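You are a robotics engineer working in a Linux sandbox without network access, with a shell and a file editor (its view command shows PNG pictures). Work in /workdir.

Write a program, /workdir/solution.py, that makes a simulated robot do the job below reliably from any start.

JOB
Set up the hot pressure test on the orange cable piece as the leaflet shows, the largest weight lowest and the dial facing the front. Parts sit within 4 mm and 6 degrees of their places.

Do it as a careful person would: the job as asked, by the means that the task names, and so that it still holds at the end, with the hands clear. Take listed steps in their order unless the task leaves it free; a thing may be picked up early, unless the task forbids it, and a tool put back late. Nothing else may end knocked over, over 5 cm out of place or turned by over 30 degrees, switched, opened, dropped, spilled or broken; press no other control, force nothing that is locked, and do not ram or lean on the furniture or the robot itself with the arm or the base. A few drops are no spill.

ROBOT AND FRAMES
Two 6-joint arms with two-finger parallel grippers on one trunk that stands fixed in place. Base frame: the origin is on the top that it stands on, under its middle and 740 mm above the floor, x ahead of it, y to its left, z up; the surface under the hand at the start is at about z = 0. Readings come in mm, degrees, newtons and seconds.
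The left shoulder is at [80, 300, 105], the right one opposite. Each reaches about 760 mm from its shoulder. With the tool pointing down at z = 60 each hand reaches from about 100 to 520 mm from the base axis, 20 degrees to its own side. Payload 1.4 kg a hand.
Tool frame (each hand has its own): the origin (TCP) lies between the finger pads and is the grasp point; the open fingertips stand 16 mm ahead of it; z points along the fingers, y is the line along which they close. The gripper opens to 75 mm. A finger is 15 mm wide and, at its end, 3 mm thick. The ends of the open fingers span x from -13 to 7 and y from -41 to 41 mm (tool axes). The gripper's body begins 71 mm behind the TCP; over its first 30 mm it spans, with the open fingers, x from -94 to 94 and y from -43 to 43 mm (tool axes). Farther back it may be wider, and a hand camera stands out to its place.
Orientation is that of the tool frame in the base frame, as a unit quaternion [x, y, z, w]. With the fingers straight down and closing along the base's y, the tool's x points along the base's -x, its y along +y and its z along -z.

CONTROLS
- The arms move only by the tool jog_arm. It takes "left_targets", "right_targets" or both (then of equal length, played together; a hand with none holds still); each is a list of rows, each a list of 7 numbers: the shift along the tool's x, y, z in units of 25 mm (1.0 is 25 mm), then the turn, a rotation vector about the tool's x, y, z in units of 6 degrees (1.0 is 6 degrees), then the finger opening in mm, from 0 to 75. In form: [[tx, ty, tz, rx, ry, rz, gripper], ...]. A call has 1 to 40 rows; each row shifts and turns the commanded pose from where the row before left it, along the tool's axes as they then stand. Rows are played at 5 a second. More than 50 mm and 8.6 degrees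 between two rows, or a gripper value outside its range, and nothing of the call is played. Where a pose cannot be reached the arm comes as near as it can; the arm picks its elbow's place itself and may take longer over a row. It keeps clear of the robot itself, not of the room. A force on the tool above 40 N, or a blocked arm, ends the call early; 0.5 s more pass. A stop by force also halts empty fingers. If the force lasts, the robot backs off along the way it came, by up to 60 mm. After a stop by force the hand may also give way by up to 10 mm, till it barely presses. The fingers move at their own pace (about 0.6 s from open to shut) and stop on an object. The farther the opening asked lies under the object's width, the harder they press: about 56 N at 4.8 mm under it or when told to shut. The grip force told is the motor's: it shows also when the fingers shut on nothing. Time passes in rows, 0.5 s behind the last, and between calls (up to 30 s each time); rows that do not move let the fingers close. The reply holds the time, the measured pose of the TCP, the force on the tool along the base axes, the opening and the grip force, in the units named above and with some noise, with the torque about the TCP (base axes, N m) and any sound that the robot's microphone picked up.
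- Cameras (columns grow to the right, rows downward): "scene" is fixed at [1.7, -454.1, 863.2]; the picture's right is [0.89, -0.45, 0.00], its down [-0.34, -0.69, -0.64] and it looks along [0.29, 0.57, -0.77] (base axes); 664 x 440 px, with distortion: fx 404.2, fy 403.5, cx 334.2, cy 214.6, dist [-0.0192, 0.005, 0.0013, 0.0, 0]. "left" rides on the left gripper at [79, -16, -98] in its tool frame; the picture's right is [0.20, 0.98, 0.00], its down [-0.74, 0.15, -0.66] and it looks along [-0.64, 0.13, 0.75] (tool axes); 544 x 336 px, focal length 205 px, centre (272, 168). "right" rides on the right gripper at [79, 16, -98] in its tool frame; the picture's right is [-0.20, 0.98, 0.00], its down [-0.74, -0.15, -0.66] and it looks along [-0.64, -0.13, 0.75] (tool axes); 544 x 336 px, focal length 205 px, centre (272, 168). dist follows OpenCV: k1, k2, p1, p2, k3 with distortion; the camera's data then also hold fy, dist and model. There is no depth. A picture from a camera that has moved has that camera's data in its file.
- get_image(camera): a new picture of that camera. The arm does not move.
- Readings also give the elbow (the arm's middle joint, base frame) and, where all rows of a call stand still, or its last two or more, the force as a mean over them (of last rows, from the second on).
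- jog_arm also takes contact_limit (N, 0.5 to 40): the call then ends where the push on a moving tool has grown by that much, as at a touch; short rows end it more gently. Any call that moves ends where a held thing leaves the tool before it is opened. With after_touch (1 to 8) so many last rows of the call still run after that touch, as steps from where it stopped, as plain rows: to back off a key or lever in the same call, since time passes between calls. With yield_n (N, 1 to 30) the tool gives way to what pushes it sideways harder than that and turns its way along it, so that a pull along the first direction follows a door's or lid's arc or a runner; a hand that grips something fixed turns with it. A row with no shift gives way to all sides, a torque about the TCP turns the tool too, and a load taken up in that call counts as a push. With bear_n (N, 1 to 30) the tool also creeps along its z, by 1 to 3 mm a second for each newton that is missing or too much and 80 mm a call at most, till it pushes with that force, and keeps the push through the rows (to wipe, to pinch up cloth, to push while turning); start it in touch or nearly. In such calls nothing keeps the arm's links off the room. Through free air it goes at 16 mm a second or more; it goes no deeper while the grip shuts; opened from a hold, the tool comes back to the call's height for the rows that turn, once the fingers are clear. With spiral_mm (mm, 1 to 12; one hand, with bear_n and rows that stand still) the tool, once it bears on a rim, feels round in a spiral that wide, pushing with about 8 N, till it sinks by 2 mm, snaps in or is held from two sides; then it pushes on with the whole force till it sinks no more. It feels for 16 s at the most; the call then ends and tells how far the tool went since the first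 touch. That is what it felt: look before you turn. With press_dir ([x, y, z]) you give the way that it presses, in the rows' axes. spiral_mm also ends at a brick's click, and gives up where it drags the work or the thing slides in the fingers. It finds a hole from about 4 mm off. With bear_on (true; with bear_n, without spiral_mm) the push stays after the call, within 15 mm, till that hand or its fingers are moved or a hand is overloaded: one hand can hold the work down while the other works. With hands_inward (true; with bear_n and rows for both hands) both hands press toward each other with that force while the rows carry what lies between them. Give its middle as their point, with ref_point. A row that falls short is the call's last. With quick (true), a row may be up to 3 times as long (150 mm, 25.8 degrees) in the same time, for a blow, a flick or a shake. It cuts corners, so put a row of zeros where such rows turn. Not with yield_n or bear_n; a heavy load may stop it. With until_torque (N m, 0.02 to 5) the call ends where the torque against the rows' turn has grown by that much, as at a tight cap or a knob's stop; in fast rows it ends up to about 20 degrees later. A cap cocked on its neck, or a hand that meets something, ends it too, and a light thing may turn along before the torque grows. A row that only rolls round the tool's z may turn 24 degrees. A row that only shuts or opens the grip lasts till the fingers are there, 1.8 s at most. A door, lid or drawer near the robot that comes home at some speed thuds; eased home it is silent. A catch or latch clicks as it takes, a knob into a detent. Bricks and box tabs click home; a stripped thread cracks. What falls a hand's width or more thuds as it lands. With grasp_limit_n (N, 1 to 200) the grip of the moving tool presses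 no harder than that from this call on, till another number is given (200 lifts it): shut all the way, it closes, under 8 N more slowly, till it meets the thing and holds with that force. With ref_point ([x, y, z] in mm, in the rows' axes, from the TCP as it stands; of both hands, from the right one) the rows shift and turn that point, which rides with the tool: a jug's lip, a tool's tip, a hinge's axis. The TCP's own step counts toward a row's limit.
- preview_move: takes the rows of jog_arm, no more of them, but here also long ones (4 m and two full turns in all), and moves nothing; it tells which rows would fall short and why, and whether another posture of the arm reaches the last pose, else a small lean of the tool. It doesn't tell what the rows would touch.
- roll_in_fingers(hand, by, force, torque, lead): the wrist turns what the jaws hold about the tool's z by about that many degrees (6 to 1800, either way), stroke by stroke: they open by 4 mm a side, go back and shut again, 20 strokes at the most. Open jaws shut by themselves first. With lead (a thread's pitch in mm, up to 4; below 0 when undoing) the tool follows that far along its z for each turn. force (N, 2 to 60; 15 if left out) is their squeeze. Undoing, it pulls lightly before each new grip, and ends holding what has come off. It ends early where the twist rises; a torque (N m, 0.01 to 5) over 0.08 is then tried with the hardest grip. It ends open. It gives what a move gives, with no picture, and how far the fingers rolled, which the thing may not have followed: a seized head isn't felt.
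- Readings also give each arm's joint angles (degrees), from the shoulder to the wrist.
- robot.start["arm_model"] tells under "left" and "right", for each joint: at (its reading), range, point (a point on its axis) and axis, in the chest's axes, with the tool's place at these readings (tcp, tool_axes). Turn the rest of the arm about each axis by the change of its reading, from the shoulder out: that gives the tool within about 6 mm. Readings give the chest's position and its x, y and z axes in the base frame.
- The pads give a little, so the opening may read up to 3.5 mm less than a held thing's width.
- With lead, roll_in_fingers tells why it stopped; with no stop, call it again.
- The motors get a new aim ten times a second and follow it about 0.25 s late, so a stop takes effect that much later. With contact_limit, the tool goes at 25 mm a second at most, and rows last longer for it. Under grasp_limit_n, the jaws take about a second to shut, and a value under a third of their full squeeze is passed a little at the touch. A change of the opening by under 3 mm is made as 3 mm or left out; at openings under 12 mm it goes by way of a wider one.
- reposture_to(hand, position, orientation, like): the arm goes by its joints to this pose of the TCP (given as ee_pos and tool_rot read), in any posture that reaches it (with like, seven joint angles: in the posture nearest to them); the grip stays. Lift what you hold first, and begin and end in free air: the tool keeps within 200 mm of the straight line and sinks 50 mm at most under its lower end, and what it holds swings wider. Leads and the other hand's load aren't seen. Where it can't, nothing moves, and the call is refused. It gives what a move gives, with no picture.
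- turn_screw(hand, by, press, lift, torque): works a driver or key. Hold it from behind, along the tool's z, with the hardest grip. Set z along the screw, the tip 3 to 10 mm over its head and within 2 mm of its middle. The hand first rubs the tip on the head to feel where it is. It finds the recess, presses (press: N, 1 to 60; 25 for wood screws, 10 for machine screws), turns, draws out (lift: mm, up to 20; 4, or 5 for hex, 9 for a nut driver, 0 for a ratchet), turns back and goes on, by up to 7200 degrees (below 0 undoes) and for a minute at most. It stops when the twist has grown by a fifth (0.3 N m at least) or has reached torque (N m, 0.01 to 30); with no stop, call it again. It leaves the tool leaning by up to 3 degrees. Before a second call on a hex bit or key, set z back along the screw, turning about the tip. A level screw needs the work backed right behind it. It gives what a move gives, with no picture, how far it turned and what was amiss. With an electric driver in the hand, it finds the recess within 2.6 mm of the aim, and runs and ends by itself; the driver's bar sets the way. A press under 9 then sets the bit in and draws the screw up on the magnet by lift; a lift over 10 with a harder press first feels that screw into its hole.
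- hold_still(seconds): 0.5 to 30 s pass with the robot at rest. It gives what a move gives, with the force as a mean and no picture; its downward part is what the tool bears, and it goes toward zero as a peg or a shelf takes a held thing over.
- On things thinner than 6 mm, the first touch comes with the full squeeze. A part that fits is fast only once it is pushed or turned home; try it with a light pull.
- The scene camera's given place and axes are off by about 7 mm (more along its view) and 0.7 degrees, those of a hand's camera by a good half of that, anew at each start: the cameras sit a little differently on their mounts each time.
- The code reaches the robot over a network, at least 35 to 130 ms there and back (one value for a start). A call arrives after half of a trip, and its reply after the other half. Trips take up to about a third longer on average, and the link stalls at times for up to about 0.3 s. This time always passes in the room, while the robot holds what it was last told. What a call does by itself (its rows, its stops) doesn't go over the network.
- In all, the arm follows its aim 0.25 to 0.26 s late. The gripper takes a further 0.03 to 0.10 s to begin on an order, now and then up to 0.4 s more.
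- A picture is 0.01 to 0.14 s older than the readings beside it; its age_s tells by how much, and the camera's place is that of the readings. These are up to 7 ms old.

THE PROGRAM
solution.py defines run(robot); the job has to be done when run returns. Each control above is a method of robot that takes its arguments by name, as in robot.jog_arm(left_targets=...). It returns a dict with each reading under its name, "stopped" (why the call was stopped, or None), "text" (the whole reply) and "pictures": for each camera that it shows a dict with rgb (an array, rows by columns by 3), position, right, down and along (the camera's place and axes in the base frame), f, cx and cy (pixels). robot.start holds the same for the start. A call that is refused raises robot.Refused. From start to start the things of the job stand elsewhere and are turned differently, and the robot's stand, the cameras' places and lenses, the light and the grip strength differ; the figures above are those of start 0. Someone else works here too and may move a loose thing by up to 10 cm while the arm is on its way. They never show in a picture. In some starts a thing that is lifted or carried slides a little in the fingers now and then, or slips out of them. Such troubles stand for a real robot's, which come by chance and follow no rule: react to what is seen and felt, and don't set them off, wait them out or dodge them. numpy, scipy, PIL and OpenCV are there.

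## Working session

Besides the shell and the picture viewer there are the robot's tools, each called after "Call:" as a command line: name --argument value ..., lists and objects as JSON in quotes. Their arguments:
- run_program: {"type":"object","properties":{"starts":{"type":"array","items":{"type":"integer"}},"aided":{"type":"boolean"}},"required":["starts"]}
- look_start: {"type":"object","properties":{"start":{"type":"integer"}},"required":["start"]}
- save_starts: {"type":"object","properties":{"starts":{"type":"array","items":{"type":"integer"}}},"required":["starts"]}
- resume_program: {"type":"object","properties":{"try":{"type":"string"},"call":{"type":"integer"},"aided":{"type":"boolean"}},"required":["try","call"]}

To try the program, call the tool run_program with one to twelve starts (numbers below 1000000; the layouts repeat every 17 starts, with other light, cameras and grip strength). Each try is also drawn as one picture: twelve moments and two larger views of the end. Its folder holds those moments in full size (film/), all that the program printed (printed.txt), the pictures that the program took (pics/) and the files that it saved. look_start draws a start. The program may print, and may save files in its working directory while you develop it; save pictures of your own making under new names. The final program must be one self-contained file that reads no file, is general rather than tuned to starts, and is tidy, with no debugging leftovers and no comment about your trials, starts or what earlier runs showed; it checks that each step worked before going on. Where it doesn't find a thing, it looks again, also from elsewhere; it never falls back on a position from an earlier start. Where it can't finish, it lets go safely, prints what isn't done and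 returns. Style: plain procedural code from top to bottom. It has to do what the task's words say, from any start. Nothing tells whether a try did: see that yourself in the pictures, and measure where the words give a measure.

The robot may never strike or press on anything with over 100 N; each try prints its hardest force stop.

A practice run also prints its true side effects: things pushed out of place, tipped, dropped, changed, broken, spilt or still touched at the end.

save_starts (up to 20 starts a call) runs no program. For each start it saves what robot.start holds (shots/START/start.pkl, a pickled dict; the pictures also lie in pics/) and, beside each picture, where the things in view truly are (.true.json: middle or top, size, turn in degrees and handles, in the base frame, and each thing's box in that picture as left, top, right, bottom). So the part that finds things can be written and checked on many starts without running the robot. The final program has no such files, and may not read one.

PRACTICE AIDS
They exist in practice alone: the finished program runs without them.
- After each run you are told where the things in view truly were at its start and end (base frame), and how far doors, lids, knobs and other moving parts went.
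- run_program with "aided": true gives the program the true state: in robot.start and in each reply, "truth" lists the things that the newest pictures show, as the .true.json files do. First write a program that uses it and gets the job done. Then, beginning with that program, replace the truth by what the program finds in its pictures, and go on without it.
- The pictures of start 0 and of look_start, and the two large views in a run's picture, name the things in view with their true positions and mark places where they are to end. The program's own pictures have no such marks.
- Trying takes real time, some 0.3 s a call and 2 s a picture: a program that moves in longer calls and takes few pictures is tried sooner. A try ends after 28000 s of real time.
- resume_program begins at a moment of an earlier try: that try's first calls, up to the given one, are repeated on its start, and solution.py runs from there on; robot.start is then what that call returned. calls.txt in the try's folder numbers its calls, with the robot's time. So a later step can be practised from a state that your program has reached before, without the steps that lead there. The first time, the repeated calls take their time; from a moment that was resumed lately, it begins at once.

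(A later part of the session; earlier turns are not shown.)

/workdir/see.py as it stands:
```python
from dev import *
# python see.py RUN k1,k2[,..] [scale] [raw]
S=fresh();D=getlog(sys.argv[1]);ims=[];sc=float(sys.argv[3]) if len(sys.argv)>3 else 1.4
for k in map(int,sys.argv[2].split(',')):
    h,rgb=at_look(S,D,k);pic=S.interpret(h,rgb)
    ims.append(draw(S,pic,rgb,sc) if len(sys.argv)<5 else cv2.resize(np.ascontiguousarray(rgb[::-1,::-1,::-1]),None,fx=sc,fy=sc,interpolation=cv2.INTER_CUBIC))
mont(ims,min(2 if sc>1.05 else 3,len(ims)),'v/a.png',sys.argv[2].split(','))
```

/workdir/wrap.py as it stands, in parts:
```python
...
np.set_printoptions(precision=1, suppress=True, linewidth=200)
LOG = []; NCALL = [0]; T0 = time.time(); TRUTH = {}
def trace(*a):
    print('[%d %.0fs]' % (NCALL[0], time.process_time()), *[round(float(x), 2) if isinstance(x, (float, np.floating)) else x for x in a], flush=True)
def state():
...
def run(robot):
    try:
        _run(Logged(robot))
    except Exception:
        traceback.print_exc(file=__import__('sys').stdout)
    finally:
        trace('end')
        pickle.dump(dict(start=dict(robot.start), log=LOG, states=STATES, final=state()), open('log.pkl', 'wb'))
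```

Call:
run_program --starts '[1,2,5,13,4,10]' --aided true

```text
start 1: the program ran to its end; ended at 525 s after 306 calls; force stops 0; side effects: none; picture: runs/014_start1/film.png
truly, at the start (base frame, mm): guide rod middle [411.0, 359.0, 83.0], turned -71.0 degrees; guide rod middle [428.0, 312.0, 83.0], turned -71.0 degrees; cable test piece middle [458.0, -264.0, 31.0], turned 20.0 degrees; load yoke middle [229.0, -48.0, 35.0], turned -11.0 degrees; large ring weight middle [255.0, -177.0, 6.0], turned 53.0 degrees; medium ring weight middle [221.0, -92.0, 5.0], turned -113.0 degrees; small ring weight middle [279.0, -266.0, 4.0], turned -80.0 degrees; gauge bridge middle [427.0, 22.0, 11.0], turned 49.0 degrees; dent gauge middle [231.0, 293.0, 10.0], turned 146.0 degrees; drilled plywood holder middle [431.0, 303.0, 24.0], turned -71.0 degrees; plywood yoke rest middle [428.0, -181.0, 17.0], turned -70.0 degrees; leaflet middle [628.0, 184.0, 133.0], turned -88.0 degrees; pressure rig base middle [300.0, 80.0, 22.0], turned -90.0 degrees
truly, at the end (base frame, mm): guide rod middle [300.0, 25.0, 91.0], turned -58.0 degrees; guide rod middle [300.0, 135.0, 91.0], turned -105.0 degrees; cable test piece middle [300.0, 80.0, 46.0], turned 0.0 degrees; load yoke middle [299.0, 80.0, 94.0], turned -90.0 degrees; large ring weight middle [299.0, 80.0, 86.0], turned 40.0 degrees; medium ring weight middle [299.0, 80.0, 97.0], turned -73.0 degrees; small ring weight middle [298.0, 80.0, 106.0], turned 48.0 degrees; gauge bridge middle [301.0, 80.0, 160.0], turned 90.0 degrees; dent gauge middle [302.0, 80.0, 185.0], turned -90.0 degrees; drilled plywood holder middle [431.0, 303.0, 24.0], turned -70.0 degrees; plywood yoke rest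 middle [428.0, -181.0, 17.0], turned -70.0 degrees; pressure rig base middle [300.0, 80.0, 22.0], turned -90.0 degrees
ook 65 r bas+77/15 hol+80/32 bri+86/182 yok+82/73 lar+98/29 sma+87/25 gau+79/104 out+94/22 inn+75/46
[254 50s] over [-0.3 -2.6 16.5 -1.1  1.1  0.6]
[259 50s]    look 66 r bas+87/15 hol+85/36 bri+85/183 yok+83/76 lar+98/32 sma+91/26 gau+86/107 out+98/20 inn+80/44
[259 50s] over [ 0.5 -1.1  7.9 -0.3  0.4  0.1]
[266 50s]    lag [0.7 0.1 0.8] [1.1 2.2 0.4]
[268 51s]    look 67 r bas+83/27 hol+91/38 bri+88/189 yok+88/85 lar+99/47 sma+89/23 gau+91/110 out+92/28 inn+90/32
[268 51s] down [ 1.6  1.   0.   0.7 -0.2 -0.2] [2.5 2.2 1.6]
[272 51s]    look 68 r hol+93/66 bri+88/171 yok+79/61 lar+98/20 gau+93/94 inn+96/29
[272 51s] seated? bridge [ 2.1  0.9 -0.9  0.8 -0.6  0.2]
[272 52s] direct gauge 914 101.25
[272 52s] plan gauge left 53 base lean 9.74
[276 53s]    look 69 l bas+86/60 hol+54/36 res+98/34 bri+97/20 cab+98/19 yok+88/27 gau+80/230 inn+84/26
[276 53s] pick gauge off [-0.1 -0.   0.1 -0.2 -0.  -0.1] to go [  7.5  11.3 -72.7   0.4   0.2  -0.6]
[279 54s]    look 70 l bas+82/62 res+90/23 cab+98/21 gau+64/302
[279 54s] pick gauge off [-0.3 -0.   0.2 -0.3  0.   0.1] to go [ 0.7  1.9  1.  -0.2 -0.1  0.3]
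[281 54s] gap 52.3 53
[283 54s]    look 71 l bas+65/79 hol?40/33 res+88/47 cab+95/20 yok+59/21 gau+71/264
[283 54s] insert gauge merit 24.05
[285 55s]    look 72 l gau+54/273
[285 55s] over [-3.6 -0.1 19.2  2.2 -2.5 -0.3]
[288 56s]    look 73 l bri-36/46 gau+58/276
[288 56s] over [-0.7 -0.   8.2  0.8  0.6 -0.1]
[295 56s]    lag [-0.7  0.5  1.7] [-0.2 -1.4  0.7]
[296 56s]    lag [0.5 0.2 0.8] [-0.8  0.3 -1. ]
[298 56s]    look 74 l hol+90/26 bri+80/235 yok?18/15 gau+55/231 out+48/21 inn+57/46
[298 56s] down [ 1.  -0.2 -1.5  0.5 -0.6 -0.1] [-0.2 -0.1  1.2]
[302 57s]    look 75 l hol+96/35 bri+83/239 gau+75/194 inn+54/30
[302 57s] seated? gauge [ 1.5  0.1 -1.1  0.3 -0.8  0.3]
[304 58s]    look 76 l bas+68/189 hol+99/77 res+91/88 bri+68/104 cab+87/57 yok+85/128 lar+89/36 sma+79/22 gau+84/88 out+84/15 inn+66/43
[306 58s] seated? outer rod [ 0.1 -0.5 -2.5 -0.   0.2 -0.1]
[306 58s] seated? inner rod [ 0.1  0.3 -2.6 -0.3  0.4 -0. ]
[306 58s] seated? cable [-0.7 -0.  -0.5  0.2 -0.   0.1]
[306 58s] seated? yoke [ 1.2  0.1 -0.5  0.2 -1.8  0. ]
[306 58s] seated? large weight [-0.2 -0.3 -0.9 -0.5 -1.3 -0.1]
[306 58s] seated? medium weight [ 0.2  0.1 -1.1 -0.2 -0.3 -0. ]
[306 58s] seated? small weight [-0.8  0.3 -0.9 -0.9 -0.9 -0.2]
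[306 58s] seated? bridge [ 1.2  0.1 -0.2 -0.3  2.1  0.3]
[306 58s] seated? gauge [ 1.8  0.1 -0.7  0.3 -0.9 -0.3]
The test is set up.
[306 58s] end

start 2: the program ran to its end; ended at 876 s after 472 calls; force stops 0; side effects: none; picture: runs/014_start2/film.png
truly, at the start (base frame, mm): guide rod middle [422.0, 333.0, 83.0], turned -66.0 degrees; guide rod middle [442.0, 287.0, 83.0], turned -66.0 degrees; cable test piece middle [379.0, -313.0, 31.0], turned 0.0 degrees; load yoke middle [163.0, 10.0, 37.0], turned 103.0 degrees; large ring weight middle [289.0, -199.0, 6.0], turned -79.0 degrees; medium ring weight middle [179.0, 19.0, 5.0], turned -120.0 degrees; small ring weight middle [214.0, -145.0, 4.0], turned -98.0 degrees; gauge bridge middle [197.0, 205.0, 11.0], turned 79.0 degrees; dent gauge middle [469.0, 23.0, 10.0], turned 142.0 degrees; drilled plywood holder middle [446.0, 278.0, 24.0], turned -66.0 degrees; plywood yoke rest middle [379.0, -225.0, 17.0], turned -90.0 degrees; pressure rig base middle [300.0, 80.0, 22.0], turned -90.0 degrees; leaflet middle [661.0, 123.0, 133.0], turned -91.0 degrees
truly, at the end (base frame, mm): guide rod middle [300.0, 26.0, 91.0], turned -54.0 degrees; guide rod middle [300.0, 136.0, 91.0], turned -104.0 degrees; cable test piece middle [300.0, 80.0, 46.0], turned 180.0 degrees; load yoke middle [299.0, 81.0, 94.0], turned 90.0 degrees; large ring weight middle [299.0, 81.0, 86.0], turned 70.0 degrees; medium ring weight middle [299.0, 81.0, 97.0], turned -118.0 degrees; small ring weight middle [299.0, 81.0, 106.0], turned -47.0 degrees; gauge bridge middle [328.0, 74.0, 153.0], turned 58.0 degrees; dent gauge middle [537.0, 28.0, 10.0], turned -168.0 degrees; plywood yoke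 rest middle [379.0, -225.0, 17.0], turned -90.0 degrees; drilled plywood holder middle [446.0, 278.0, 24.0], turned -66.0 degrees; pressure rig base middle [300.0, 80.0, 22.0], turned -90.0 degrees
nn+86/42
[416 86s]    look 100 r bas+75/151 hol+95/52 res+98/138 bri-16/122 cab+80/65 yok+88/121 lar+96/44 sma?36/22 gau-11/127 out+92/41 inn+95/37
[418 87s]    look 101 l bas+74/153 bri-15/92 cab+79/58 yok+81/120 lar+90/38 sma+89/22 gau-3/43 out+90/24 inn+78/37
[420 88s]    look 102 r bas+76/78 hol+98/46 res+98/182 bri?16/21 cab+98/17 yok+90/45 out+85/29
[422 89s]    look 103 l bas+78/141 hol+99/61 bri-28/34 cab+83/34 yok+77/64 lar+97/21 inn+64/41
[424 90s]    look 104 l hol+99/118
[426 91s]    look 105 r res+99/148
[428 92s]    look 106 l 
[430 93s]    look 107 l hol+97/91
[432 93s]    look 108 r 
[434 94s]    look 109 r bas+82/122 hol+99/70 bri-9/55 cab+99/65 yok+92/68 lar+98/41 med+97/15 sma+88/19 gau-24/151 out+64/49
[436 95s]    look 110 l hol+96/116
[439 97s]    look 111 l bas+80/136 res+88/105 bri-26/109 cab+80/52 yok+86/115 lar+96/36 sma+83/25 gau-16/66 out+60/50
[441 97s]    look 112 l hol+93/28
[443 98s]    look 113 l bas+69/198 hol+98/57 res+99/56 bri-21/68 cab+82/70 yok+86/149 lar+93/44 med+94/15 sma+90/27 inn+70/47
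[445 99s]    look 114 r res+99/60
[447 100s]    look 115 l bas+83/162 hol+98/117 res+93/29 cab+85/55 yok+81/103 lar+94/40 sma+86/22 out+97/24
[449 101s]    look 116 r res+97/73
[451 101s]    look 117 l 
[453 102s]    look 118 r bas+88/129 hol+94/26 res+89/143 bri-16/155 cab+86/52 yok+86/155 lar+87/48 sma+55/26 gau-13/145 out+61/52 inn+87/46
[455 104s]    look 119 r bas+78/32
[458 106s]    look 120 r bas+78/143 hol+84/45 bri-14/101 cab+88/48 yok+83/94 lar+96/35 sma+59/16 gau-5/112 out+83/37
[460 107s]    look 121 l bas+71/95 hol+89/116 bri-11/128 cab+97/52 yok+70/55 lar+90/36 gau-12/55 inn+77/35
[462 108s]    look 122 l hol+99/116
[464 109s]    look 123 r bas+78/142 res+98/112 bri-30/59 cab+86/40 yok+85/72 lar+57/19 gau-12/53 out+72/42
[466 110s]    look 124 r bas+81/125 res+99/138 bri-15/71 cab+86/44 yok+86/93 lar+92/31 sma?11/17 gau?44/29 out+98/18 inn+82/32
[468 110s]    look 125 r 
[470 111s]    look 126 l 
[472 111s] seated? outer rod [ 0.2 -0.7 -1.8 -1.1 -0.1 -0. ]
[472 111s] seated? inner rod [ 0.1  0.2 -2.4 -0.5  0.2  0.1]
[472 111s] seated? cable [-0.3  0.  -0.4 -0.4  0.1 -0. ]
[472 111s] seated? yoke [ 0.7  0.4 -0.1 -0.7 -1.7 -0. ]
[472 111s] seated? large weight [-0.4  1.3  0.6 -1.  -1.2 -0.1]
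[472 111s] seated? medium weight [-0.9  0.6 -0.9  0.3 -1.6  0.1]
[472 111s] seated? small weight [-1.1  1.2 -0.3  0.5 -1.4  0.1]
[472 111s] seated? bridge [ 0.9 -0.  -0.6 -0.9 -0.3 -0.3]
Not done: gauge not in place.
[472 111s] end

start 5: the program ran to its end; ended at 511 s after 185 calls; force stops 0; side effects: none; picture: runs/014_start5/film.png
truly, at the start (base frame, mm): guide rod middle [351.0, 41.0, 83.0], turned -127.0 degrees; guide rod middle [321.0, 1.0, 83.0], turned -127.0 degrees; cable test piece middle [315.0, -559.0, 31.0], turned 8.0 degrees; load yoke middle [129.0, -678.0, 12.0], turned -154.0 degrees; large ring weight middle [150.0, -474.0, 6.0], turned 42.0 degrees; medium ring weight middle [140.0, -387.0, 5.0], turned -76.0 degrees; small ring weight middle [153.0, -577.0, 4.0], turned -100.0 degrees; gauge bridge middle [-22.0, -159.0, 11.0], turned -83.0 degrees; dent gauge middle [345.0, -205.0, 10.0], turned 154.0 degrees; leaflet middle [537.0, -282.0, 133.0], turned -98.0 degrees; plywood yoke rest middle [302.0, -472.0, 17.0], turned -82.0 degrees; pressure rig base middle [200.0, -220.0, 22.0], turned -90.0 degrees; drilled plywood holder middle [315.0, -7.0, 24.0], turned -127.0 degrees
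truly, at the end (base frame, mm): guide rod middle [351.0, 41.0, 83.0], turned -127.0 degrees; guide rod middle [321.0, 1.0, 83.0], turned -127.0 degrees; cable test piece middle [315.0, -559.0, 31.0], turned 8.0 degrees; load yoke middle [129.0, -678.0, 12.0], turned -154.0 degrees; large ring weight middle [150.0, -474.0, 6.0], turned 42.0 degrees; medium ring weight middle [140.0, -387.0, 5.0], turned -76.0 degrees; small ring weight middle [153.0, -577.0, 4.0], turned -100.0 degrees; gauge bridge middle [-22.0, -159.0, 11.0], turned -83.0 degrees; dent gauge middle [345.0, -205.0, 10.0], turned 154.0 degrees; plywood yoke rest middle [302.0, -472.0, 17.0], turned -82.0 degrees; pressure rig base middle [200.0, -220.0, 22.0], turned -90.0 degrees; leaflet middle [610.0, -255.0, 133.0], turned -90.0 degrees
-0. -0.  0. -0.] to go [ -6.9  -1.4 -52.7   0.1   1.4   0.4]
[148 57s]    look 57 r hol+93/98 res+99/64 cab+99/52 gau+77/32 out-2/34
[150 58s]    look 58 r hol+80/24 res+99/90 cab+99/46 out+68/96 inn?9/20
[150 58s] direct outer rod 34 -942.87
[150 59s] via 76.91 -942.87 [226.3 -58.3   6. ]
[150 59s] plan outer rod right 12 None lean 0.22
[152 60s]    look 59 r bas+74/64 hol?17/17 res+98/30 out-37/119 inn-2/29
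[152 60s] pick outer rod off [-0.1 -0.1 -0.   0.   0.   0. ] to go [ -3.    1.2 -50.5   0.6   1.1   0.4]
[155 61s]    look 60 r bas+78/82 hol+51/23 gau+91/112 out+80/80 inn-2/76
[155 61s] direct outer rod 33 -942.94
[155 61s] via 76.14 -942.94 [306.3  98.2   6. ]
[155 61s] plan outer rod right 12 None lean 0.02
[157 62s]    look 61 r bas+81/71 hol?11/18 res+98/32 out?44/120
[157 62s] pick outer rod off [ 0.1  0.2 -0.   0.   0.   0. ] to go [ -1.8  -1.1 -53.4  -0.1   0.4   0.1]
[165 63s] direct outer rod 33 -942.94
[165 63s] via 74.25 -942.94 [253.7 188.2   6. ]
[165 63s] plan outer rod right 12 None lean 14.98
[167 64s]    look 62 r hol?45/45 res+98/16 out-21/149 inn-2/90
[167 64s] pick outer rod off [-0.1  0.  -0.   0.  -0.   0. ] to go [  4.6  -2.8 -44.8  -2.4   2.4  -1.5]
[170 65s]    look 63 r hol+53/69 res+93/71 cab+70/25 out+52/93 inn+74/56
[170 65s] direct outer rod 33 -942.96
[170 65s] via 74.14 -942.96 [198.2 -86.3   6. ]
[170 65s] plan outer rod right 12 None lean 15.12
[172 67s]    look 64 r hol-3/29 res+98/23 yok+91/15 out-31/129 inn-2/109
[172 67s] pick outer rod off [-0.  0. -0.  0. -0.  0.] to go [  9.    1.7 -59.7  -0.4   2.5  -0.1]
[175 68s]    look 65 r gau+97/39 out+53/95 inn+74/56
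[175 68s] direct outer rod 33 -942.97
[175 69s] via 77.28 -942.97 [  66.5 -560.     6. ]
[175 69s] plan outer rod right 12 None lean 15.12
[177 70s]    look 66 r hol-26/32 res+97/83 cab+81/36 yok+56/32 out-29/124 inn-12/116
[177 70s] pick outer rod off [ 0.1  0.  -0.  -0.   0.  -0. ] to go [ 10.3   1.9 -68.3   0.1   2.2  -0.5]
[180 71s]    look 67 r bas+92/68 hol-0/33 res+99/79 gau+75/109 out+48/88 inn-5/92
[180 71s] direct outer rod 33 -942.94
[180 71s] via 75.79 -942.94 [236.5 -20.    6. ]
[180 71s] plan outer rod right 12 None lean 15.14
[182 72s]    look 68 r hol-27/34 res+98/88 cab+83/51 yok+62/56 out-32/119 inn-20/119
[182 72s] pick outer rod off [-0.1  0.  -0.  -0.  -0.   0. ] to go [ 13.9   3.5 -71.2   0.7   1.4  -0.3]
Not done: outer rod, inner rod, cable, yoke, large weight, medium weight, small weight, bridge, gauge not in place.
[185 72s] end

start 13: the program ran to its end; ended at 582 s after 323 calls; force stops 0; side effects: none; picture: runs/014_start13/film.png
truly, at the start (base frame, mm): guide rod middle [382.0, 151.0, 83.0], turned -52.0 degrees; guide rod middle [413.0, 111.0, 83.0], turned -52.0 degrees; cable test piece middle [371.0, -503.0, 31.0], turned -12.0 degrees; load yoke middle [223.0, -304.0, 39.0], turned -154.0 degrees; large ring weight middle [176.0, -388.0, 6.0], turned -99.0 degrees; medium ring weight middle [261.0, -291.0, 5.0], turned -7.0 degrees; small ring weight middle [255.0, -387.0, 4.0], turned 18.0 degrees; gauge bridge middle [160.0, 46.0, 11.0], turned -30.0 degrees; dent gauge middle [186.0, -159.0, 10.0], turned 0.0 degrees; plywood yoke rest middle [389.0, -417.0, 17.0], turned -102.0 degrees; drilled plywood holder middle [419.0, 103.0, 24.0], turned -52.0 degrees; pressure rig base middle [300.0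, -120.0, 22.0], turned -90.0 degrees; leaflet middle [651.0, -134.0, 133.0], turned -92.0 degrees
truly, at the end (base frame, mm): guide rod middle [300.0, -175.0, 91.0], turned -90.0 degrees; guide rod middle [300.0, -65.0, 91.0], turned -75.0 degrees; cable test piece middle [301.0, -120.0, 46.0], turned 0.0 degrees; load yoke middle [301.0, -120.0, 94.0], turned -90.0 degrees; large ring weight middle [301.0, -121.0, 86.0], turned 124.0 degrees; medium ring weight middle [301.0, -121.0, 97.0], turned 149.0 degrees; small ring weight middle [300.0, -120.0, 106.0], turned 105.0 degrees; gauge bridge middle [301.0, -120.0, 160.0], turned -90.0 degrees; dent gauge middle [302.0, -120.0, 185.0], turned -89.0 degrees; plywood yoke rest middle [389.0, -418.0, 17.0], turned -102.0 degrees; pressure rig base middle [300.0, -120.0, 22.0], turned -90.0 degrees; drilled plywood holder middle [419.0, 104.0, 24.0], turned -52.0 degrees
merit 26.35
[275 54s]    look 74 r bas+79/42 hol+92/43 bri+89/174 yok+82/73 lar+98/45 sma+92/18 out+79/20 inn+88/42
[275 54s] over [-0.1 -5.9 22.1 -0.7  0.7 -0.1]
[279 55s]    look 75 r bas+77/46 hol+92/53 bri+87/175 yok+83/75 lar+96/51 sma+91/23 out+75/15 inn+82/36
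[279 55s] over [ 1.4 -2.3  8.3 -0.2  0.1 -0. ]
[282 55s]    lag [1.8 0.2 0.4] [0.2 1.3 0.2]
[284 55s]    look 76 r bas+77/56 hol+93/54 bri+76/178 yok+81/84 lar+96/49 sma+77/19 out+80/21 inn+87/26
[284 55s] down [ 2.3  0.7 -0.6  0.5 -0.8 -0.3] [0.8 0.9 2.7]
[288 56s]    look 77 r bas+72/34 hol+95/75 bri+91/173 yok+82/51 lar+93/23 inn+86/23
[288 56s] seated? bridge [ 1.2 -0.1 -0.6  0.9 -1.4 -0.3]
[288 58s] direct gauge 892 103.16
[288 58s] plan gauge right 53 base lean 29.15
[291 59s]    look 78 r bas+72/145 hol+96/29 cab+82/92 yok+85/146 lar+99/60 sma+82/26 gau+79/220 out+74/22 inn+83/40
[291 59s] pick gauge off [ 0.1  0.1  0.1  0.  -0.   0. ] to go [ -1.4 -36.2 -64.6  -0.    0.6  -0.4]
[299 59s]    look 79 r bas+71/219 cab+83/85 yok+86/81 lar+93/20 gau+59/291
[299 59s] pick gauge off [ 0.1  0.1  0.1  0.1 -0.   0. ] to go [-1.5 -1.1  1.  -0.2  0.5  0.1]
[301 59s] gap 52.2 53
[303 60s]    look 80 r bas+68/185 cab+80/80 yok+77/108 lar+96/67 gau+74/259
[303 60s] insert gauge merit 25.61
[305 61s]    look 81 r gau+65/257
[305 61s] over [-1.3 -5.4 21.5 -0.3  0.5 -0.6]
[310 62s]    look 82 r bri+92/60 gau+65/258
[310 62s] over [ 0.5 -0.6  8.  -0.2  0.  -0.1]
[312 62s]    lag [ 1.1 -0.3  1.5] [0.9 1.  0.5]
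[313 62s]    lag [1.3 0.4 2.3] [0.5 1.  0.5]
[315 62s]    look 83 r res+98/34 bri+87/241 yok+95/15 gau+73/221 out+76/33 inn+73/15
[315 62s] down [ 2.8  0.2 -0.1  0.7 -0.9 -0.4] [0.6 1.  0.4]
[319 63s]    look 84 r res+96/37 bri+88/144 gau+90/193 out+86/22
[319 63s] seated? gauge [ 1.4  0.2 -0.5 -0.1  0.5 -0.4]
[321 64s]    look 85 r bas+71/146 hol+99/95 res+96/76 bri+96/35 cab+90/51 yok+97/106 lar+98/35 sma+95/16 gau+87/59 out+91/23 inn+81/31
[323 64s] seated? outer rod [ 0.1 -0.3 -3.   0.2  0.6 -0.1]
[323 64s] seated? inner rod [ 0.4  0.3 -3.1 -0.1  0.5  0.1]
[323 64s] seated? cable [ 0.6 -0.1 -0.6  0.4 -0.1 -0.3]
[323 64s] seated? yoke [ 0.9 -0.1 -0.7  0.3 -1.  -0.1]
[323 64s] seated? large weight [ 1.2 -0.7 -0.8 -0.  -0.4 -0.1]
[323 64s] seated? medium weight [ 1.  -1.2 -1.6  0.3 -0.5  0. ]
[323 64s] seated? small weight [-0.  -0.3 -1.1 -0.6 -0.8 -0.1]
[323 64s] seated? bridge [ 0.8 -0.1 -0.  -0.1  1.  -0.2]
[323 64s] seated? gauge [ 1.4  0.1 -0.5 -0.1  0.9 -0.6]
The test is set up.
[323 64s] end

start 4: the program ran to its end; ended at 436 s after 163 calls; force stops 2, the hardest at 53 N; side effects: none; picture: runs/014_start4/film.png
truly, at the start (base frame, mm): guide rod middle [695.0, -137.0, 83.0], turned -166.0 degrees; guide rod middle [647.0, -149.0, 83.0], turned -166.0 degrees; cable test piece middle [133.0, -101.0, 31.0], turned -103.0 degrees; load yoke middle [77.0, 81.0, 37.0], turned 171.0 degrees; large ring weight middle [247.0, 19.0, 6.0], turned -155.0 degrees; medium ring weight middle [342.0, 58.0, 5.0], turned 139.0 degrees; small ring weight middle [146.0, 135.0, 4.0], turned -174.0 degrees; gauge bridge middle [621.0, 105.0, 11.0], turned -73.0 degrees; dent gauge middle [418.0, -156.0, 10.0], turned -59.0 degrees; leaflet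 middle [366.0, -373.0, 133.0], turned -176.0 degrees; plywood yoke rest middle [219.0, -121.0, 17.0], turned 167.0 degrees; pressure rig base middle [480.0, 0.0, 22.0], turned 180.0 degrees; drilled plywood holder middle [637.0, -151.0, 24.0], turned -166.0 degrees
truly, at the end (base frame, mm): guide rod middle [695.0, -137.0, 83.0], turned -166.0 degrees; guide rod middle [647.0, -149.0, 83.0], turned -166.0 degrees; cable test piece middle [133.0, -101.0, 31.0], turned -103.0 degrees; load yoke middle [77.0, 81.0, 37.0], turned 171.0 degrees; large ring weight middle [247.0, 19.0, 6.0], turned -155.0 degrees; medium ring weight middle [342.0, 58.0, 5.0], turned 139.0 degrees; small ring weight middle [146.0, 135.0, 4.0], turned -174.0 degrees; gauge bridge middle [621.0, 105.0, 11.0], turned -73.0 degrees; dent gauge middle [418.0, -156.0, 10.0], turned -59.0 degrees; leaflet middle [416.0, -410.0, 133.0], turned -180.0 degrees; plywood yoke rest middle [219.0, -121.0, 17.0], turned 167.0 degrees
 12 None lean 0.0
[120 51s]    look 45 r bas+69/52 res+99/73 gau+80/65 out-32/91
[120 51s] pick outer rod off [-0.   0.1 -0.   0.  -0.  -0. ] to go [  3.1   7.8 -65.6   2.8  -0.7  -1. ]
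[123 52s]    look 46 r bas+97/17 hol+83/96 res+97/37 gau+84/88 out+60/79 inn+61/44
[123 52s] direct outer rod 68 -942.74
[123 53s] via 71.0 -942.74 [-118.2  -93.7    6. ]
[123 53s] plan outer rod right 12 None lean 0.02
[125 54s]    look 47 r bas+66/66 res+99/76 gau+77/68 out-31/89
[125 54s] pick outer rod off [ 0.2  0.2  0.   0.  -0.   0. ] to go [  2.2   4.9 -69.4   1.9  -0.4  -0.2]
[128 54s]    look 48 r bas+89/97 hol+97/94 res+99/65 bri+70/19 gau+82/89 out+72/87 inn+81/47
[128 55s] direct outer rod 69 -942.74
[128 56s] via 70.94 -942.74 [-156.5 -160.     6. ]
[128 56s] plan outer rod right 12 None lean 0.06
[130 56s]    look 49 r bas+69/80 res+99/79 gau+84/81 out?42/114
[130 56s] pick outer rod off [ 0.  0.  0.  0. -0.  0.] to go [  1.7   1.5 -74.5   0.5  -0.2   0.3]
[138 57s] direct outer rod 68 -942.74
[138 58s] via 54.93 -942.74 [-156.5 -160.     6. ]
[138 58s] plan outer rod right 12 None lean 9.93
[140 59s]    look 50 r bas+94/26 res+99/63 gau+80/61 out-35/96
[140 59s] pick outer rod off [ 0.1  0.   0.  -0.   0.  -0. ] to go [-13.7   8.7 -63.6   3.4  -0.3  -0.8]
[143 60s]    look 51 r bas+93/143 hol+99/86 res+99/61 lar+97/15 med+98/30 gau+83/73 out+50/58 inn+81/42
[143 60s] direct outer rod 68 -942.74
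[143 61s] via 59.85 -942.74 [-80.  -83.5   6. ]
[143 61s] plan outer rod right 12 None lean 15.0
[145 62s]    look 52 r bas+98/16 res+99/66 gau+76/43 out+47/92
[145 62s] pick outer rod off [ 0.2  0.2 -0.   0.  -0.1  0.2] to go [  1.4 -11.4 -68.6   2.5  -0.3  -0.3]
[153 62s] direct outer rod 68 -942.74
[153 63s] via 61.95 -942.74 [-80.  -83.5   6. ]
[153 63s] plan outer rod right 12 None lean 0.04
[155 64s]    look 53 r bas+76/42 res+99/73 gau+81/63 out-28/83
[155 64s] pick outer rod off [-0.  0. -0.  0. -0.  0.] to go [  8.6  10.3 -65.    3.7  -2.7  -0.6]
[158 65s]    look 54 r bas+91/32 res+98/153 cab+88/120 yok+83/28 lar+99/49 sma+98/17 out+51/88
[158 65s] direct outer rod 68 -942.74
[158 66s] via 62.11 -942.74 [-41.7 -93.7   6. ]
[158 66s] plan outer rod right 12 None lean 0.05
[160 67s]    look 55 r bas+76/54 res+99/72 gau+80/66 out-35/89
[160 67s] pick outer rod off [ 0.  0. -0.  0.  0.  0.] to go [  3.    9.7 -70.2   2.8  -1.2  -0.2]
Not done: outer rod, inner rod, cable, yoke, large weight, medium weight, small weight, bridge, gauge not in place.
[163 67s] end

start 10: the program ran to its end; ended at 110 s after 58 calls; force stops 0; side effects: dent rod0 is still touched; picture: runs/014_start10/film.png
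truly, at the start (base frame, mm): guide rod middle [264.0, 509.0, 83.0], turned -61.0 degrees; guide rod middle [288.0, 465.0, 83.0], turned -61.0 degrees; cable test piece middle [469.0, -196.0, 31.0], turned 12.0 degrees; load yoke middle [449.0, 198.0, 37.0], turned 153.0 degrees; large ring weight middle [186.0, 12.0, 6.0], turned -106.0 degrees; medium ring weight middle [301.0, -28.0, 5.0], turned 52.0 degrees; small ring weight middle [273.0, -210.0, 4.0], turned -55.0 degrees; gauge bridge middle [205.0, 315.0, 11.0], turned -4.0 degrees; dent gauge middle [545.0, 396.0, 10.0], turned -105.0 degrees; pressure rig base middle [300.0, 180.0, 22.0], turned -90.0 degrees; drilled plywood holder middle [293.0, 457.0, 24.0], turned -61.0 degrees; plywood yoke rest middle [450.0, -110.0, 17.0], turned -78.0 degrees; leaflet middle [675.0, 112.0, 133.0], turned -93.0 degrees
truly, at the end (base frame, mm): guide rod middle [236.0, 374.0, 182.0], turned -139.0 degrees; guide rod middle [290.0, 467.0, 83.0], turned -62.0 degrees; cable test piece middle [469.0, -196.0, 31.0], turned 12.0 degrees; load yoke middle [449.0, 198.0, 37.0], turned 153.0 degrees; large ring weight middle [186.0, 12.0, 6.0], turned -106.0 degrees; medium ring weight middle [301.0, -28.0, 5.0], turned 52.0 degrees; small ring weight middle [273.0, -210.0, 4.0], turned -55.0 degrees; gauge bridge middle [205.0, 315.0, 11.0], turned -4.0 degrees; dent gauge middle [545.0, 396.0, 10.0], turned -105.0 degrees; drilled plywood holder middle [294.0, 458.0, 24.0], turned -62.0 degrees; pressure rig base middle [300.0, 180.0, 22.0], turned -90.0 degrees; plywood yoke rest middle [450.0, -110.0, 17.0], turned -78.0 degrees
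[0 2s]    look 0 l hol+99/63 yok+93/168
[0 3s]    look 1 r res+94/95
[2 3s]    look 2 l hol+96/26 res?49/20 yok+90/93 gau+82/121
[4 4s]    look 3 r res+84/76 cab+86/91
[6 4s]    look 4 r res+70/127 cab+93/68 med+92/32 sma+97/17
[8 5s]    look 5 r hol+88/42 res-15/40 yok+66/119 bas+76/232 bri+99/80
[11 6s]    look 6 l res+66/127 cab+94/57 med+94/40 sma+94/22 lar+97/49
[13 7s]    look 7 l hol+89/72 gau+74/103 out+84/68 inn+77/70
[13 7s] found [] 19.4
[13 8s] direct outer rod 118 112.56
[13 8s] plan outer rod left 12 base lean 10.48
[16 8s]    look 8 l hol+99/77 out+94/65 inn+71/71
[16 8s] pick outer rod off [ 0.6 -1.1 -0.1 -0.1  0.2  0.1] to go [ -1.   12.7 -72.7   0.2  -0.5   0. ]
[19 9s]    look 9 l hol+99/98 out+82/36 inn+77/105
[19 9s] pick outer rod off [ 0.7 -1.1 -0.4 -0.1  0.1  0. ] to go [-1.5 -0.3  1.5  0.  -0.1 -0.2]
[22 9s] gap 10.8 12
[24 9s]    look 10 l hol+99/80 out+96/53 inn+67/84
[24 9s] insert outer rod merit 26.85
[26 10s]    look 11 l bas+79/207 res+67/115 cab+65/59 yok+77/131 med+94/43 sma+98/23 gau+75/104 out+93/65
[26 10s] over [ 3.6 -1.4 22.4 -0.  -0.7 -0. ]
[32 11s] insert outer rod merit 26.83
[34 11s]    look 12 l bas+70/213 hol+90/38 res+58/130 bri+98/20 cab+70/61 yok+77/92 med+89/43 gau+79/107 out+93/65
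[34 11s] over [-6.6  3.8 30.9  0.1  0.3 -0.1]
[40 11s] insert outer rod merit 26.67
[42 12s]    look 13 l bas+98/147 res+64/51 yok+78/130 lar+99/54 med+98/42 sma+98/23 out+93/67
[42 12s] over [ 7.3 -1.6 29.5 -0.3 -1.1  1.1]
[48 12s] insert outer rod merit 26.75
[50 13s]    look 14 l bas+68/249 hol+87/63 res+61/138 bri+99/60 cab+81/24 yok+81/42 med+90/50 gau+72/107 out+91/70
[50 13s] over [-18.7  11.1   0.7   3.6   8.1  -0.8]
[56 13s] lay outer rod -61.92 [ 330.  -426.5    6. ]
[56 13s] lay outer rod -61.92 [ 330.  -426.5    6. ]
[56 13s] lay outer rod -61.92 [ 330.  -426.5    6. ]
[56 13s] lay outer rod -61.92 [ 330.  -426.5    6. ]
[56 14s] lay outer rod -61.92 [ 330.  -426.5    6. ]
[56 14s] lay outer rod -61.92 [ 330.  -426.5    6. ]
Not done: outer rod, inner rod, cable, yoke, large weight, medium weight, small weight, bridge, gauge not in place.
[58 14s] end
```

```bash
cd /workdir; python - <<'E'
s=open('wrap.py').read()
s=s.replace("""for x in a], flush=True)""","""for x in a], flush=True, file=TRACE)""").replace("TRUTH = {}","TRUTH = {}; TRACE = open('trace.txt', 'w'); _print = print")
s=s.replace("def trace(*a):\n    print(","def print(*a):\n    _print(*a); trace('PRINT', *a)\ndef trace(*a):\n    _print(")
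s=s.replace("traceback.print_exc(file=__import__('sys').stdout)","print(traceback.format_exc())")
open('wrap.py','w').write(s)
E
grep -n "direct gauge" runs/014_start2/printed.txt; awk '/direct gauge/{f=1} f' runs/014_start2/printed.txt | head -60 | cut -c1-150; echo; head -42 runs/014_start5/printed.txt | cut -c1-150;  echo; head -50 runs/014_start4/printed.txt | cut -c1-150
```

```text
201:[315 65s] direct gauge 895 64.78
209:[329 69s] direct gauge 897 64.26
221:[351 75s] direct gauge 888 84.67
[315 65s] direct gauge 895 64.78
[315 65s] via 80.63 79.8 [280. 280.  10.]
[315 65s] plan gauge right 53 None lean 39.62
[319 66s]    look 80 r bas+85/115 hol+97/95 cab+99/45 yok+91/17 lar+91/25 gau+81/110
[319 66s] pick gauge off [-0.   0.3  0.1 -0.   0.   0. ] to go [ 29.2  36.  -59.6  -0.7   0.3   0.3]
[326 67s]    look 81 r bas+63/60 hol+96/94 cab+54/53 gau-33/75
[326 67s] pick gauge off [-0.   0.3  0.1 -0.   0.   0. ] to go [-0.3  0.  -1.  -0.1  0.2  0.1]
[329 68s]    look 82 r bas+74/58 hol+99/91 res+98/28 bri+87/16 cab+94/28 yok+91/20 lar+50/16 gau+89/77
[329 69s] direct gauge 897 64.26
[329 70s] via 81.54 80.99 [280. 280.  10.]
[329 70s] plan gauge right 53 None lean 39.58
[331 70s]    look 83 r bas+87/119 hol+97/91 res+98/16 cab+97/46 yok+82/23 lar+92/27 gau+87/104
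[331 70s] pick gauge off [ 0.1  0.2  0.  -0.  -0.   0.1] to go [ 31.8  38.9 -56.4   0.    0.2   0.3]
[334 71s]    look 84 r bas+75/62 hol+98/93 cab+57/54 gau?38/75
[334 71s] pick gauge off [ 0.1  0.2  0.  -0.  -0.   0.1] to go [ 0.9  0.7  0.1 -0.  -0.2 -0.1]
[335 71s] gap 52.6 53
[337 71s]    look 85 r bas+68/143 hol+97/117 cab+77/61 gau+60/56
[337 71s] lay gauge 21.11 [280. 280.  10.]
[340 73s]    look 86 r bas+93/83 hol+94/119 gau+62/62
[351 74s]    look 87 r bas+88/95 hol+97/139 yok+64/111 gau+75/115 inn+97/65
[351 75s] direct gauge 888 84.67
[351 75s] plan gauge left 53 base lean 29.68
[356 76s]    look 88 l bas+88/47 hol+95/63 gau+77/184
[356 76s] pick gauge off [-0.6 -1.  -0.2 -0.1 -0.1 -0.1] to go [ 13.5  29.9 -58.7   0.2  -0.    0.7]
[361 77s]    look 89 l hol+83/56 gau+73/238
[361 77s] pick gauge off [-0.6 -1.2 -0.4 -0.1 -0.3  0.2] to go [ 1.  -2.  -0.9  0.  -0.6  0.5]
[363 77s] gap 52.2 53
[365 77s]    look 90 l hol+81/67 gau+83/204
[365 77s] insert gauge merit 25.6
[367 79s]    look 91 l res+56/49 bri+54/40 gau?44/185
[367 79s] over [-1.8  3.2 18.9  0.7  1.6  1.1]
[374 79s]    look 92 l res+69/17 bri?40/62 gau+56/203
[374 79s] over [-0.5  1.4  5.8  2.   0.7  0.5]
[381 79s]    lag [ 0.4 -1.9  5.2] [-0.2 -0.6  0.1]
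[382 79s]    lag [ 7.2 -6.6 22.1] [0.9 0.8 3.3]
[383 79s]    lag [11.7 -8.2 21.8] [ 1.1 -0.9  3.1]
[384 79s]    lag [11.4 -7.6 21.7] [1.6 0.3 2.1]
The gauge did not go down. Lifting it again.
[385 79s] insert gauge merit 25.52
[387 80s]    look 93 l gau?49/193
[387 80s] over [ 0.4 -0.5 26.7 -0.8 -0.8 -0.6]
[392 81s]    look 94 l bri?49/46 gau+60/211
[392 81s] over [-0.8  5.3  8.7 -0.8 -0.5 -0.5]
[399 81s]    lag [-1.3 -0.5 -0.7] [3.  0.  1.4]
[400 81s]    lag [ 1.  -1.1  2.8] [ 1.6 -0.3  1. ]
[402 81s]    look 95 l res+78/29 bri-23/189 gau?39/154 out+78/22
[402 81s] down [ 1.9 -1.4  1.7 -0.8 -1.1 -0.3] [0.6 0.5 2.4]
[406 82s]    look 96 l bri-32/98 gau-4/140
[409 83s]    look 97 r bas+75/149 hol+96/39 res+99/49 bri-9/80 cab+86/48 yok+82/103 lar+96/22 sma?24/16 gau-23/62 inn+79/38
[411 84s]    look 98 r bas+81/134 hol+78/58 res+97/70 bri-16/125 cab+76/64 yok+92/107 lar+94/45 sma+95/18 gau-19/142 out+91/24 inn+87/29
[414 85s]    look 99 l bas+77/154 hol+99/142 res+98/33 bri-13/69 cab+81/60 yok+82/68 lar+96/21 gau?26/23 inn+86/42
[416 86s]    look 100 r bas+75/151 hol+95/52 res+98/138 bri-16/122 cab+80/65 yok+88/121 lar+96/44 sma?36/22 gau-11/127 out+92/41 inn+95/37
[418 87s]    look 101 l bas+74/153 bri-15/92 cab+79/58 yok+81/120 lar+90/38 sma+89/22 gau-3/43 out+90/24 inn+78/37
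[420 88s]    look 102 r bas+76/78 hol+98/46 res+98/182 bri?16/21 cab+98/17 yok+90/45 out+85/29
[422 89s]    look 103 l bas+78/141 hol+99/61 bri-28/34 cab+83/34 yok+77/64 lar+97/21 inn+64/41
[424 90s]    look 104 l hol+99/118
[426 91s]    look 105 r res+99/148
[428 92s]    look 106 l 
[430 93s]    look 107 l hol+97/91
[432 93s]    look 108 r 

[0 1s]    look 0 l 
[0 2s]    look 1 r hol+96/140
[2 3s]    look 2 l 
[4 3s]    look 3 r hol+98/19
[6 4s]    look 4 l bas+77/140
[8 6s]    look 5 r bas+77/210 hol?39/65
[10 6s]    look 6 l 
[12 8s]    look 7 r bas+96/37 hol+68/104 med+96/39 lar+95/41 sma+93/22 yok+76/113
[14 8s]    look 8 r yok+77/30 lar+98/18 med+81/45
[16 9s]    look 9 r hol+95/120 yok+87/107 lar+99/51 med+92/15 sma+95/29 cab+99/77
[18 10s]    look 10 r cab+98/73 yok+88/149 sma+97/34
[21 11s]    look 11 r bas+87/36
[23 12s]    look 12 l 
[25 12s]    look 13 r 
[27 14s]    look 14 r bas+70/94
[29 14s]    look 15 r 
[31 15s]    look 16 r bri+97/50
[34 15s]    look 17 r yok+81/68
[36 16s]    look 18 l bas+93/171 hol+79/116 lar+98/30 med+98/24 res+71/88 gau+91/117
[38 17s]    look 19 r bas+83/140 hol-37/108 cab+87/76 lar+97/20 med+92/41 gau+90/37
[41 18s]    look 20 l bas+77/225 hol+55/88 res+72/51 gau+85/86
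[43 19s]    look 21 l bas+93/162 hol+86/88 res+75/56 bri+95/81 lar+96/29 med+98/19 gau+87/120
[45 19s]    look 22 r bas+96/42 hol+98/106 cab+98/63 yok+89/134 lar+99/48 med+96/45 sma+98/18
[48 20s]    look 23 r bas+93/137 hol+88/67 lar+93/37 med+93/35 sma+93/20 gau+85/114
[50 21s]    look 24 r bas+81/158 hol+96/95 cab+99/63 med+96/38 gau+92/65
[52 21s]    look 25 r hol+90/103 cab+99/61 lar+99/48 med+93/22 sma+98/31
[54 22s]    look 26 r bas+84/237 hol?43/94 res?39/150 cab+99/40 lar+98/19 med+97/31 gau+81/78
[56 23s]    look 27 r bas+94/19 hol+89/141 cab+99/37 lar+98/36 med+98/32 sma+98/21
[58 25s]    look 28 l bas+83/255 hol+80/98 res-25/130 cab+99/43 lar+98/33 med+97/21 sma+98/18 gau+81/107
[58 25s] found ['rest', 'outer rod', 'inner rod'] -174.0
[60 26s]    look 29 l bas+98/30 hol+77/32 res-15/158 gau+93/106
[62 26s]    look 30 r yok+93/203 lar+95/38 sma+78/38
[64 27s]    look 31 r hol?95/107 cab+99/45 lar+99/45 med+98/35
[67 28s]    look 32 r bas+88/110 res+65/38 bri+99/60
[69 29s]    look 33 l res-1/72
[71 29s]    look 34 l 
[73 30s]    look 35 r bas+79/148 res?45/155 gau+84/108
[75 31s]    look 36 r 
[77 32s]    look 37 r hol+87/149 cab+99/29 yok+77/117 lar+96/45 sma+98/24
[79 33s]    look 38 r bas+87/191 hol+52/33 lar+98/37 med+98/32 gau+91/146
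[81 33s]    look 39 r yok+91/140 sma+98/31
[83 35s]    look 40 l bas+89/151 res-31/136 gau+89/92 out+79/66

[0 2s]    look 0 l 
[0 3s]    look 1 r bas+84/164 res+69/39 bri+88/65 gau+72/104
[2 3s]    look 2 l bas+75/114 bri+91/79
[4 4s]    look 3 r bas+89/134 res+89/91 bri+93/72 gau+80/73
[6 6s]    look 4 l bas+90/64 gau+80/77 hol+69/135 sma+98/23 lar+92/51 med+98/36
[8 7s]    look 5 l bas+83/181 bri+96/82 med+98/40 gau+87/80
[10 7s]    look 6 r bas+85/218 res?49/122 bri+97/78 gau+75/81
[13 9s]    look 7 l hol-34/83 cab+73/62 yok+80/125
[16 9s]    look 8 r hol+57/24 cab+82/56 yok+94/82 sma+98/35
[19 10s]    look 9 l hol+70/76 cab+90/72 yok+95/101 lar+94/17 sma+95/33
[21 11s]    look 10 l bas+79/133 bri+93/81 gau+96/23
[23 11s]    look 11 r bas+87/142 hol?0/21 res+54/103 bri+95/72 gau+74/84
[25 12s]    look 12 r bas+95/180 hol+99/93 lar+95/49 med+98/35 gau+70/47
[27 13s]    look 13 l bas+82/173 hol?6/15 res?46/86 bri+92/85 gau+86/73
[30 13s]    look 14 l hol-23/66 cab+82/67 yok+91/113
[32 14s]    look 15 l bas+83/163 hol?44/85 bri+92/53 cab+97/15 lar+90/39 med+97/21 gau+96/78
[35 15s]    look 16 r bas+87/179 hol+88/155 cab+97/50 gau+79/80
[37 16s]    look 17 r bas+79/175 hol-23/43 res+54/84 bri+99/57 gau+83/87
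[39 17s]    look 18 r bas+79/186 hol-38/82 res+55/94 bri+98/77 gau+83/81
[42 18s]    look 19 l hol-25/79 cab+86/76 yok+80/84
[45 19s]    look 20 r bas+91/149 hol-5/132 bri+89/68 cab+78/82 lar+96/40 med+98/32 gau+91/32
[48 20s]    look 21 l bas+83/175 hol-38/114 bri+96/62 cab+88/61 gau+89/82
[50 21s]    look 22 l bas+89/77 hol-31/104 cab+87/68 yok+78/114 lar+97/48 gau+93/66
[52 21s]    look 23 r hol?5/18 cab+98/29 yok+72/115 lar+98/25 sma+98/21
[54 23s]    look 24 l hol-38/87 cab+84/69 yok+80/124
[56 24s]    look 25 l bas+76/164 hol?39/89 bri+93/19 cab+82/69 lar+94/52 med+98/32 gau+91/65
[59 24s]    look 26 r bas+89/131 hol+68/90 res+90/102 bri+85/71 gau+84/92
[61 25s]    look 27 r bas+95/83 res+93/173 bri+95/78
[63 26s]    look 28 l bas+78/170 hol-1/114 res+50/81 bri+93/80 cab+87/70 lar+95/28 med+95/37 gau+88/65
[63 26s] found ['holder', 'outer rod', 'inner rod'] -317.24
[65 27s]    look 29 l bas+88/140 hol-5/78 cab+79/76 yok+94/32 lar+99/46 med+98/33 gau+87/45
[67 28s]    look 30 l bas+83/177 res?39/90 bri+91/81 gau+84/60
[70 29s]    look 31 l bas+84/151 hol-12/123 res?45/100 bri+98/17 cab+98/42 gau+86/85
[72 30s]    look 32 l bas+76/200 res?49/89 bri+94/59 med+96/41 gau+95/25
[76 31s]    look 33 r bas+87/165 res+82/140 bri+88/75 med+98/33 gau+81/52
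[78 32s]    look 34 r bas+89/131 hol+66/80 lar+97/42 med+98/30 gau+81/75
[80 32s]    look 35 r yok+81/115 sma+98/24
[82 33s]    look 36 r yok+83/96 sma+98/17
[85 34s]    look 37 l bas+80/135 hol-4/79 cab+68/28 yok+79/120 lar+96/46 med+97/36 gau+89/65
[88 35s]    look 38 l bas+82/118 hol-1/97 res?48/92 bri+98/17 cab+98/26 gau+87/79
[91 37s]    look 39 l bas+89/176 hol-2/107 bri+93/69 cab+82/83 lar+93/52 med+96/37 gau+85/72 out+67/60
[91 38s] direct outer rod 68 84.28
[91 38s] plan outer rod right 12 base lean 0.01
The right arm stopped: stopped in row 40 (right hand): the force on the tool passed its limit at 40 N (the readings are from after the stop); the comm
[94 39s] direct outer rod 68 75.29
[94 39s] via 82.32 -942.73 [-146.3 -198.2    6. ]
[94 39s] plan outer rod right 12 base lean 0.01
The right arm stopped: stopped in row 9 (right hand): the force on the tool passed its limit at 53 N (the readings are from after the stop); the comma
[95 40s] direct outer rod 68 66.29
[95 40s] via 80.21 -942.73 [ -13.7 -121.8    6. ]
```

```bash
cd /workdir; export OMP_NUM_THREADS=1; python see.py 014_start2 90,91,92,93,94,95 1.4
```

```text
(no output)
```

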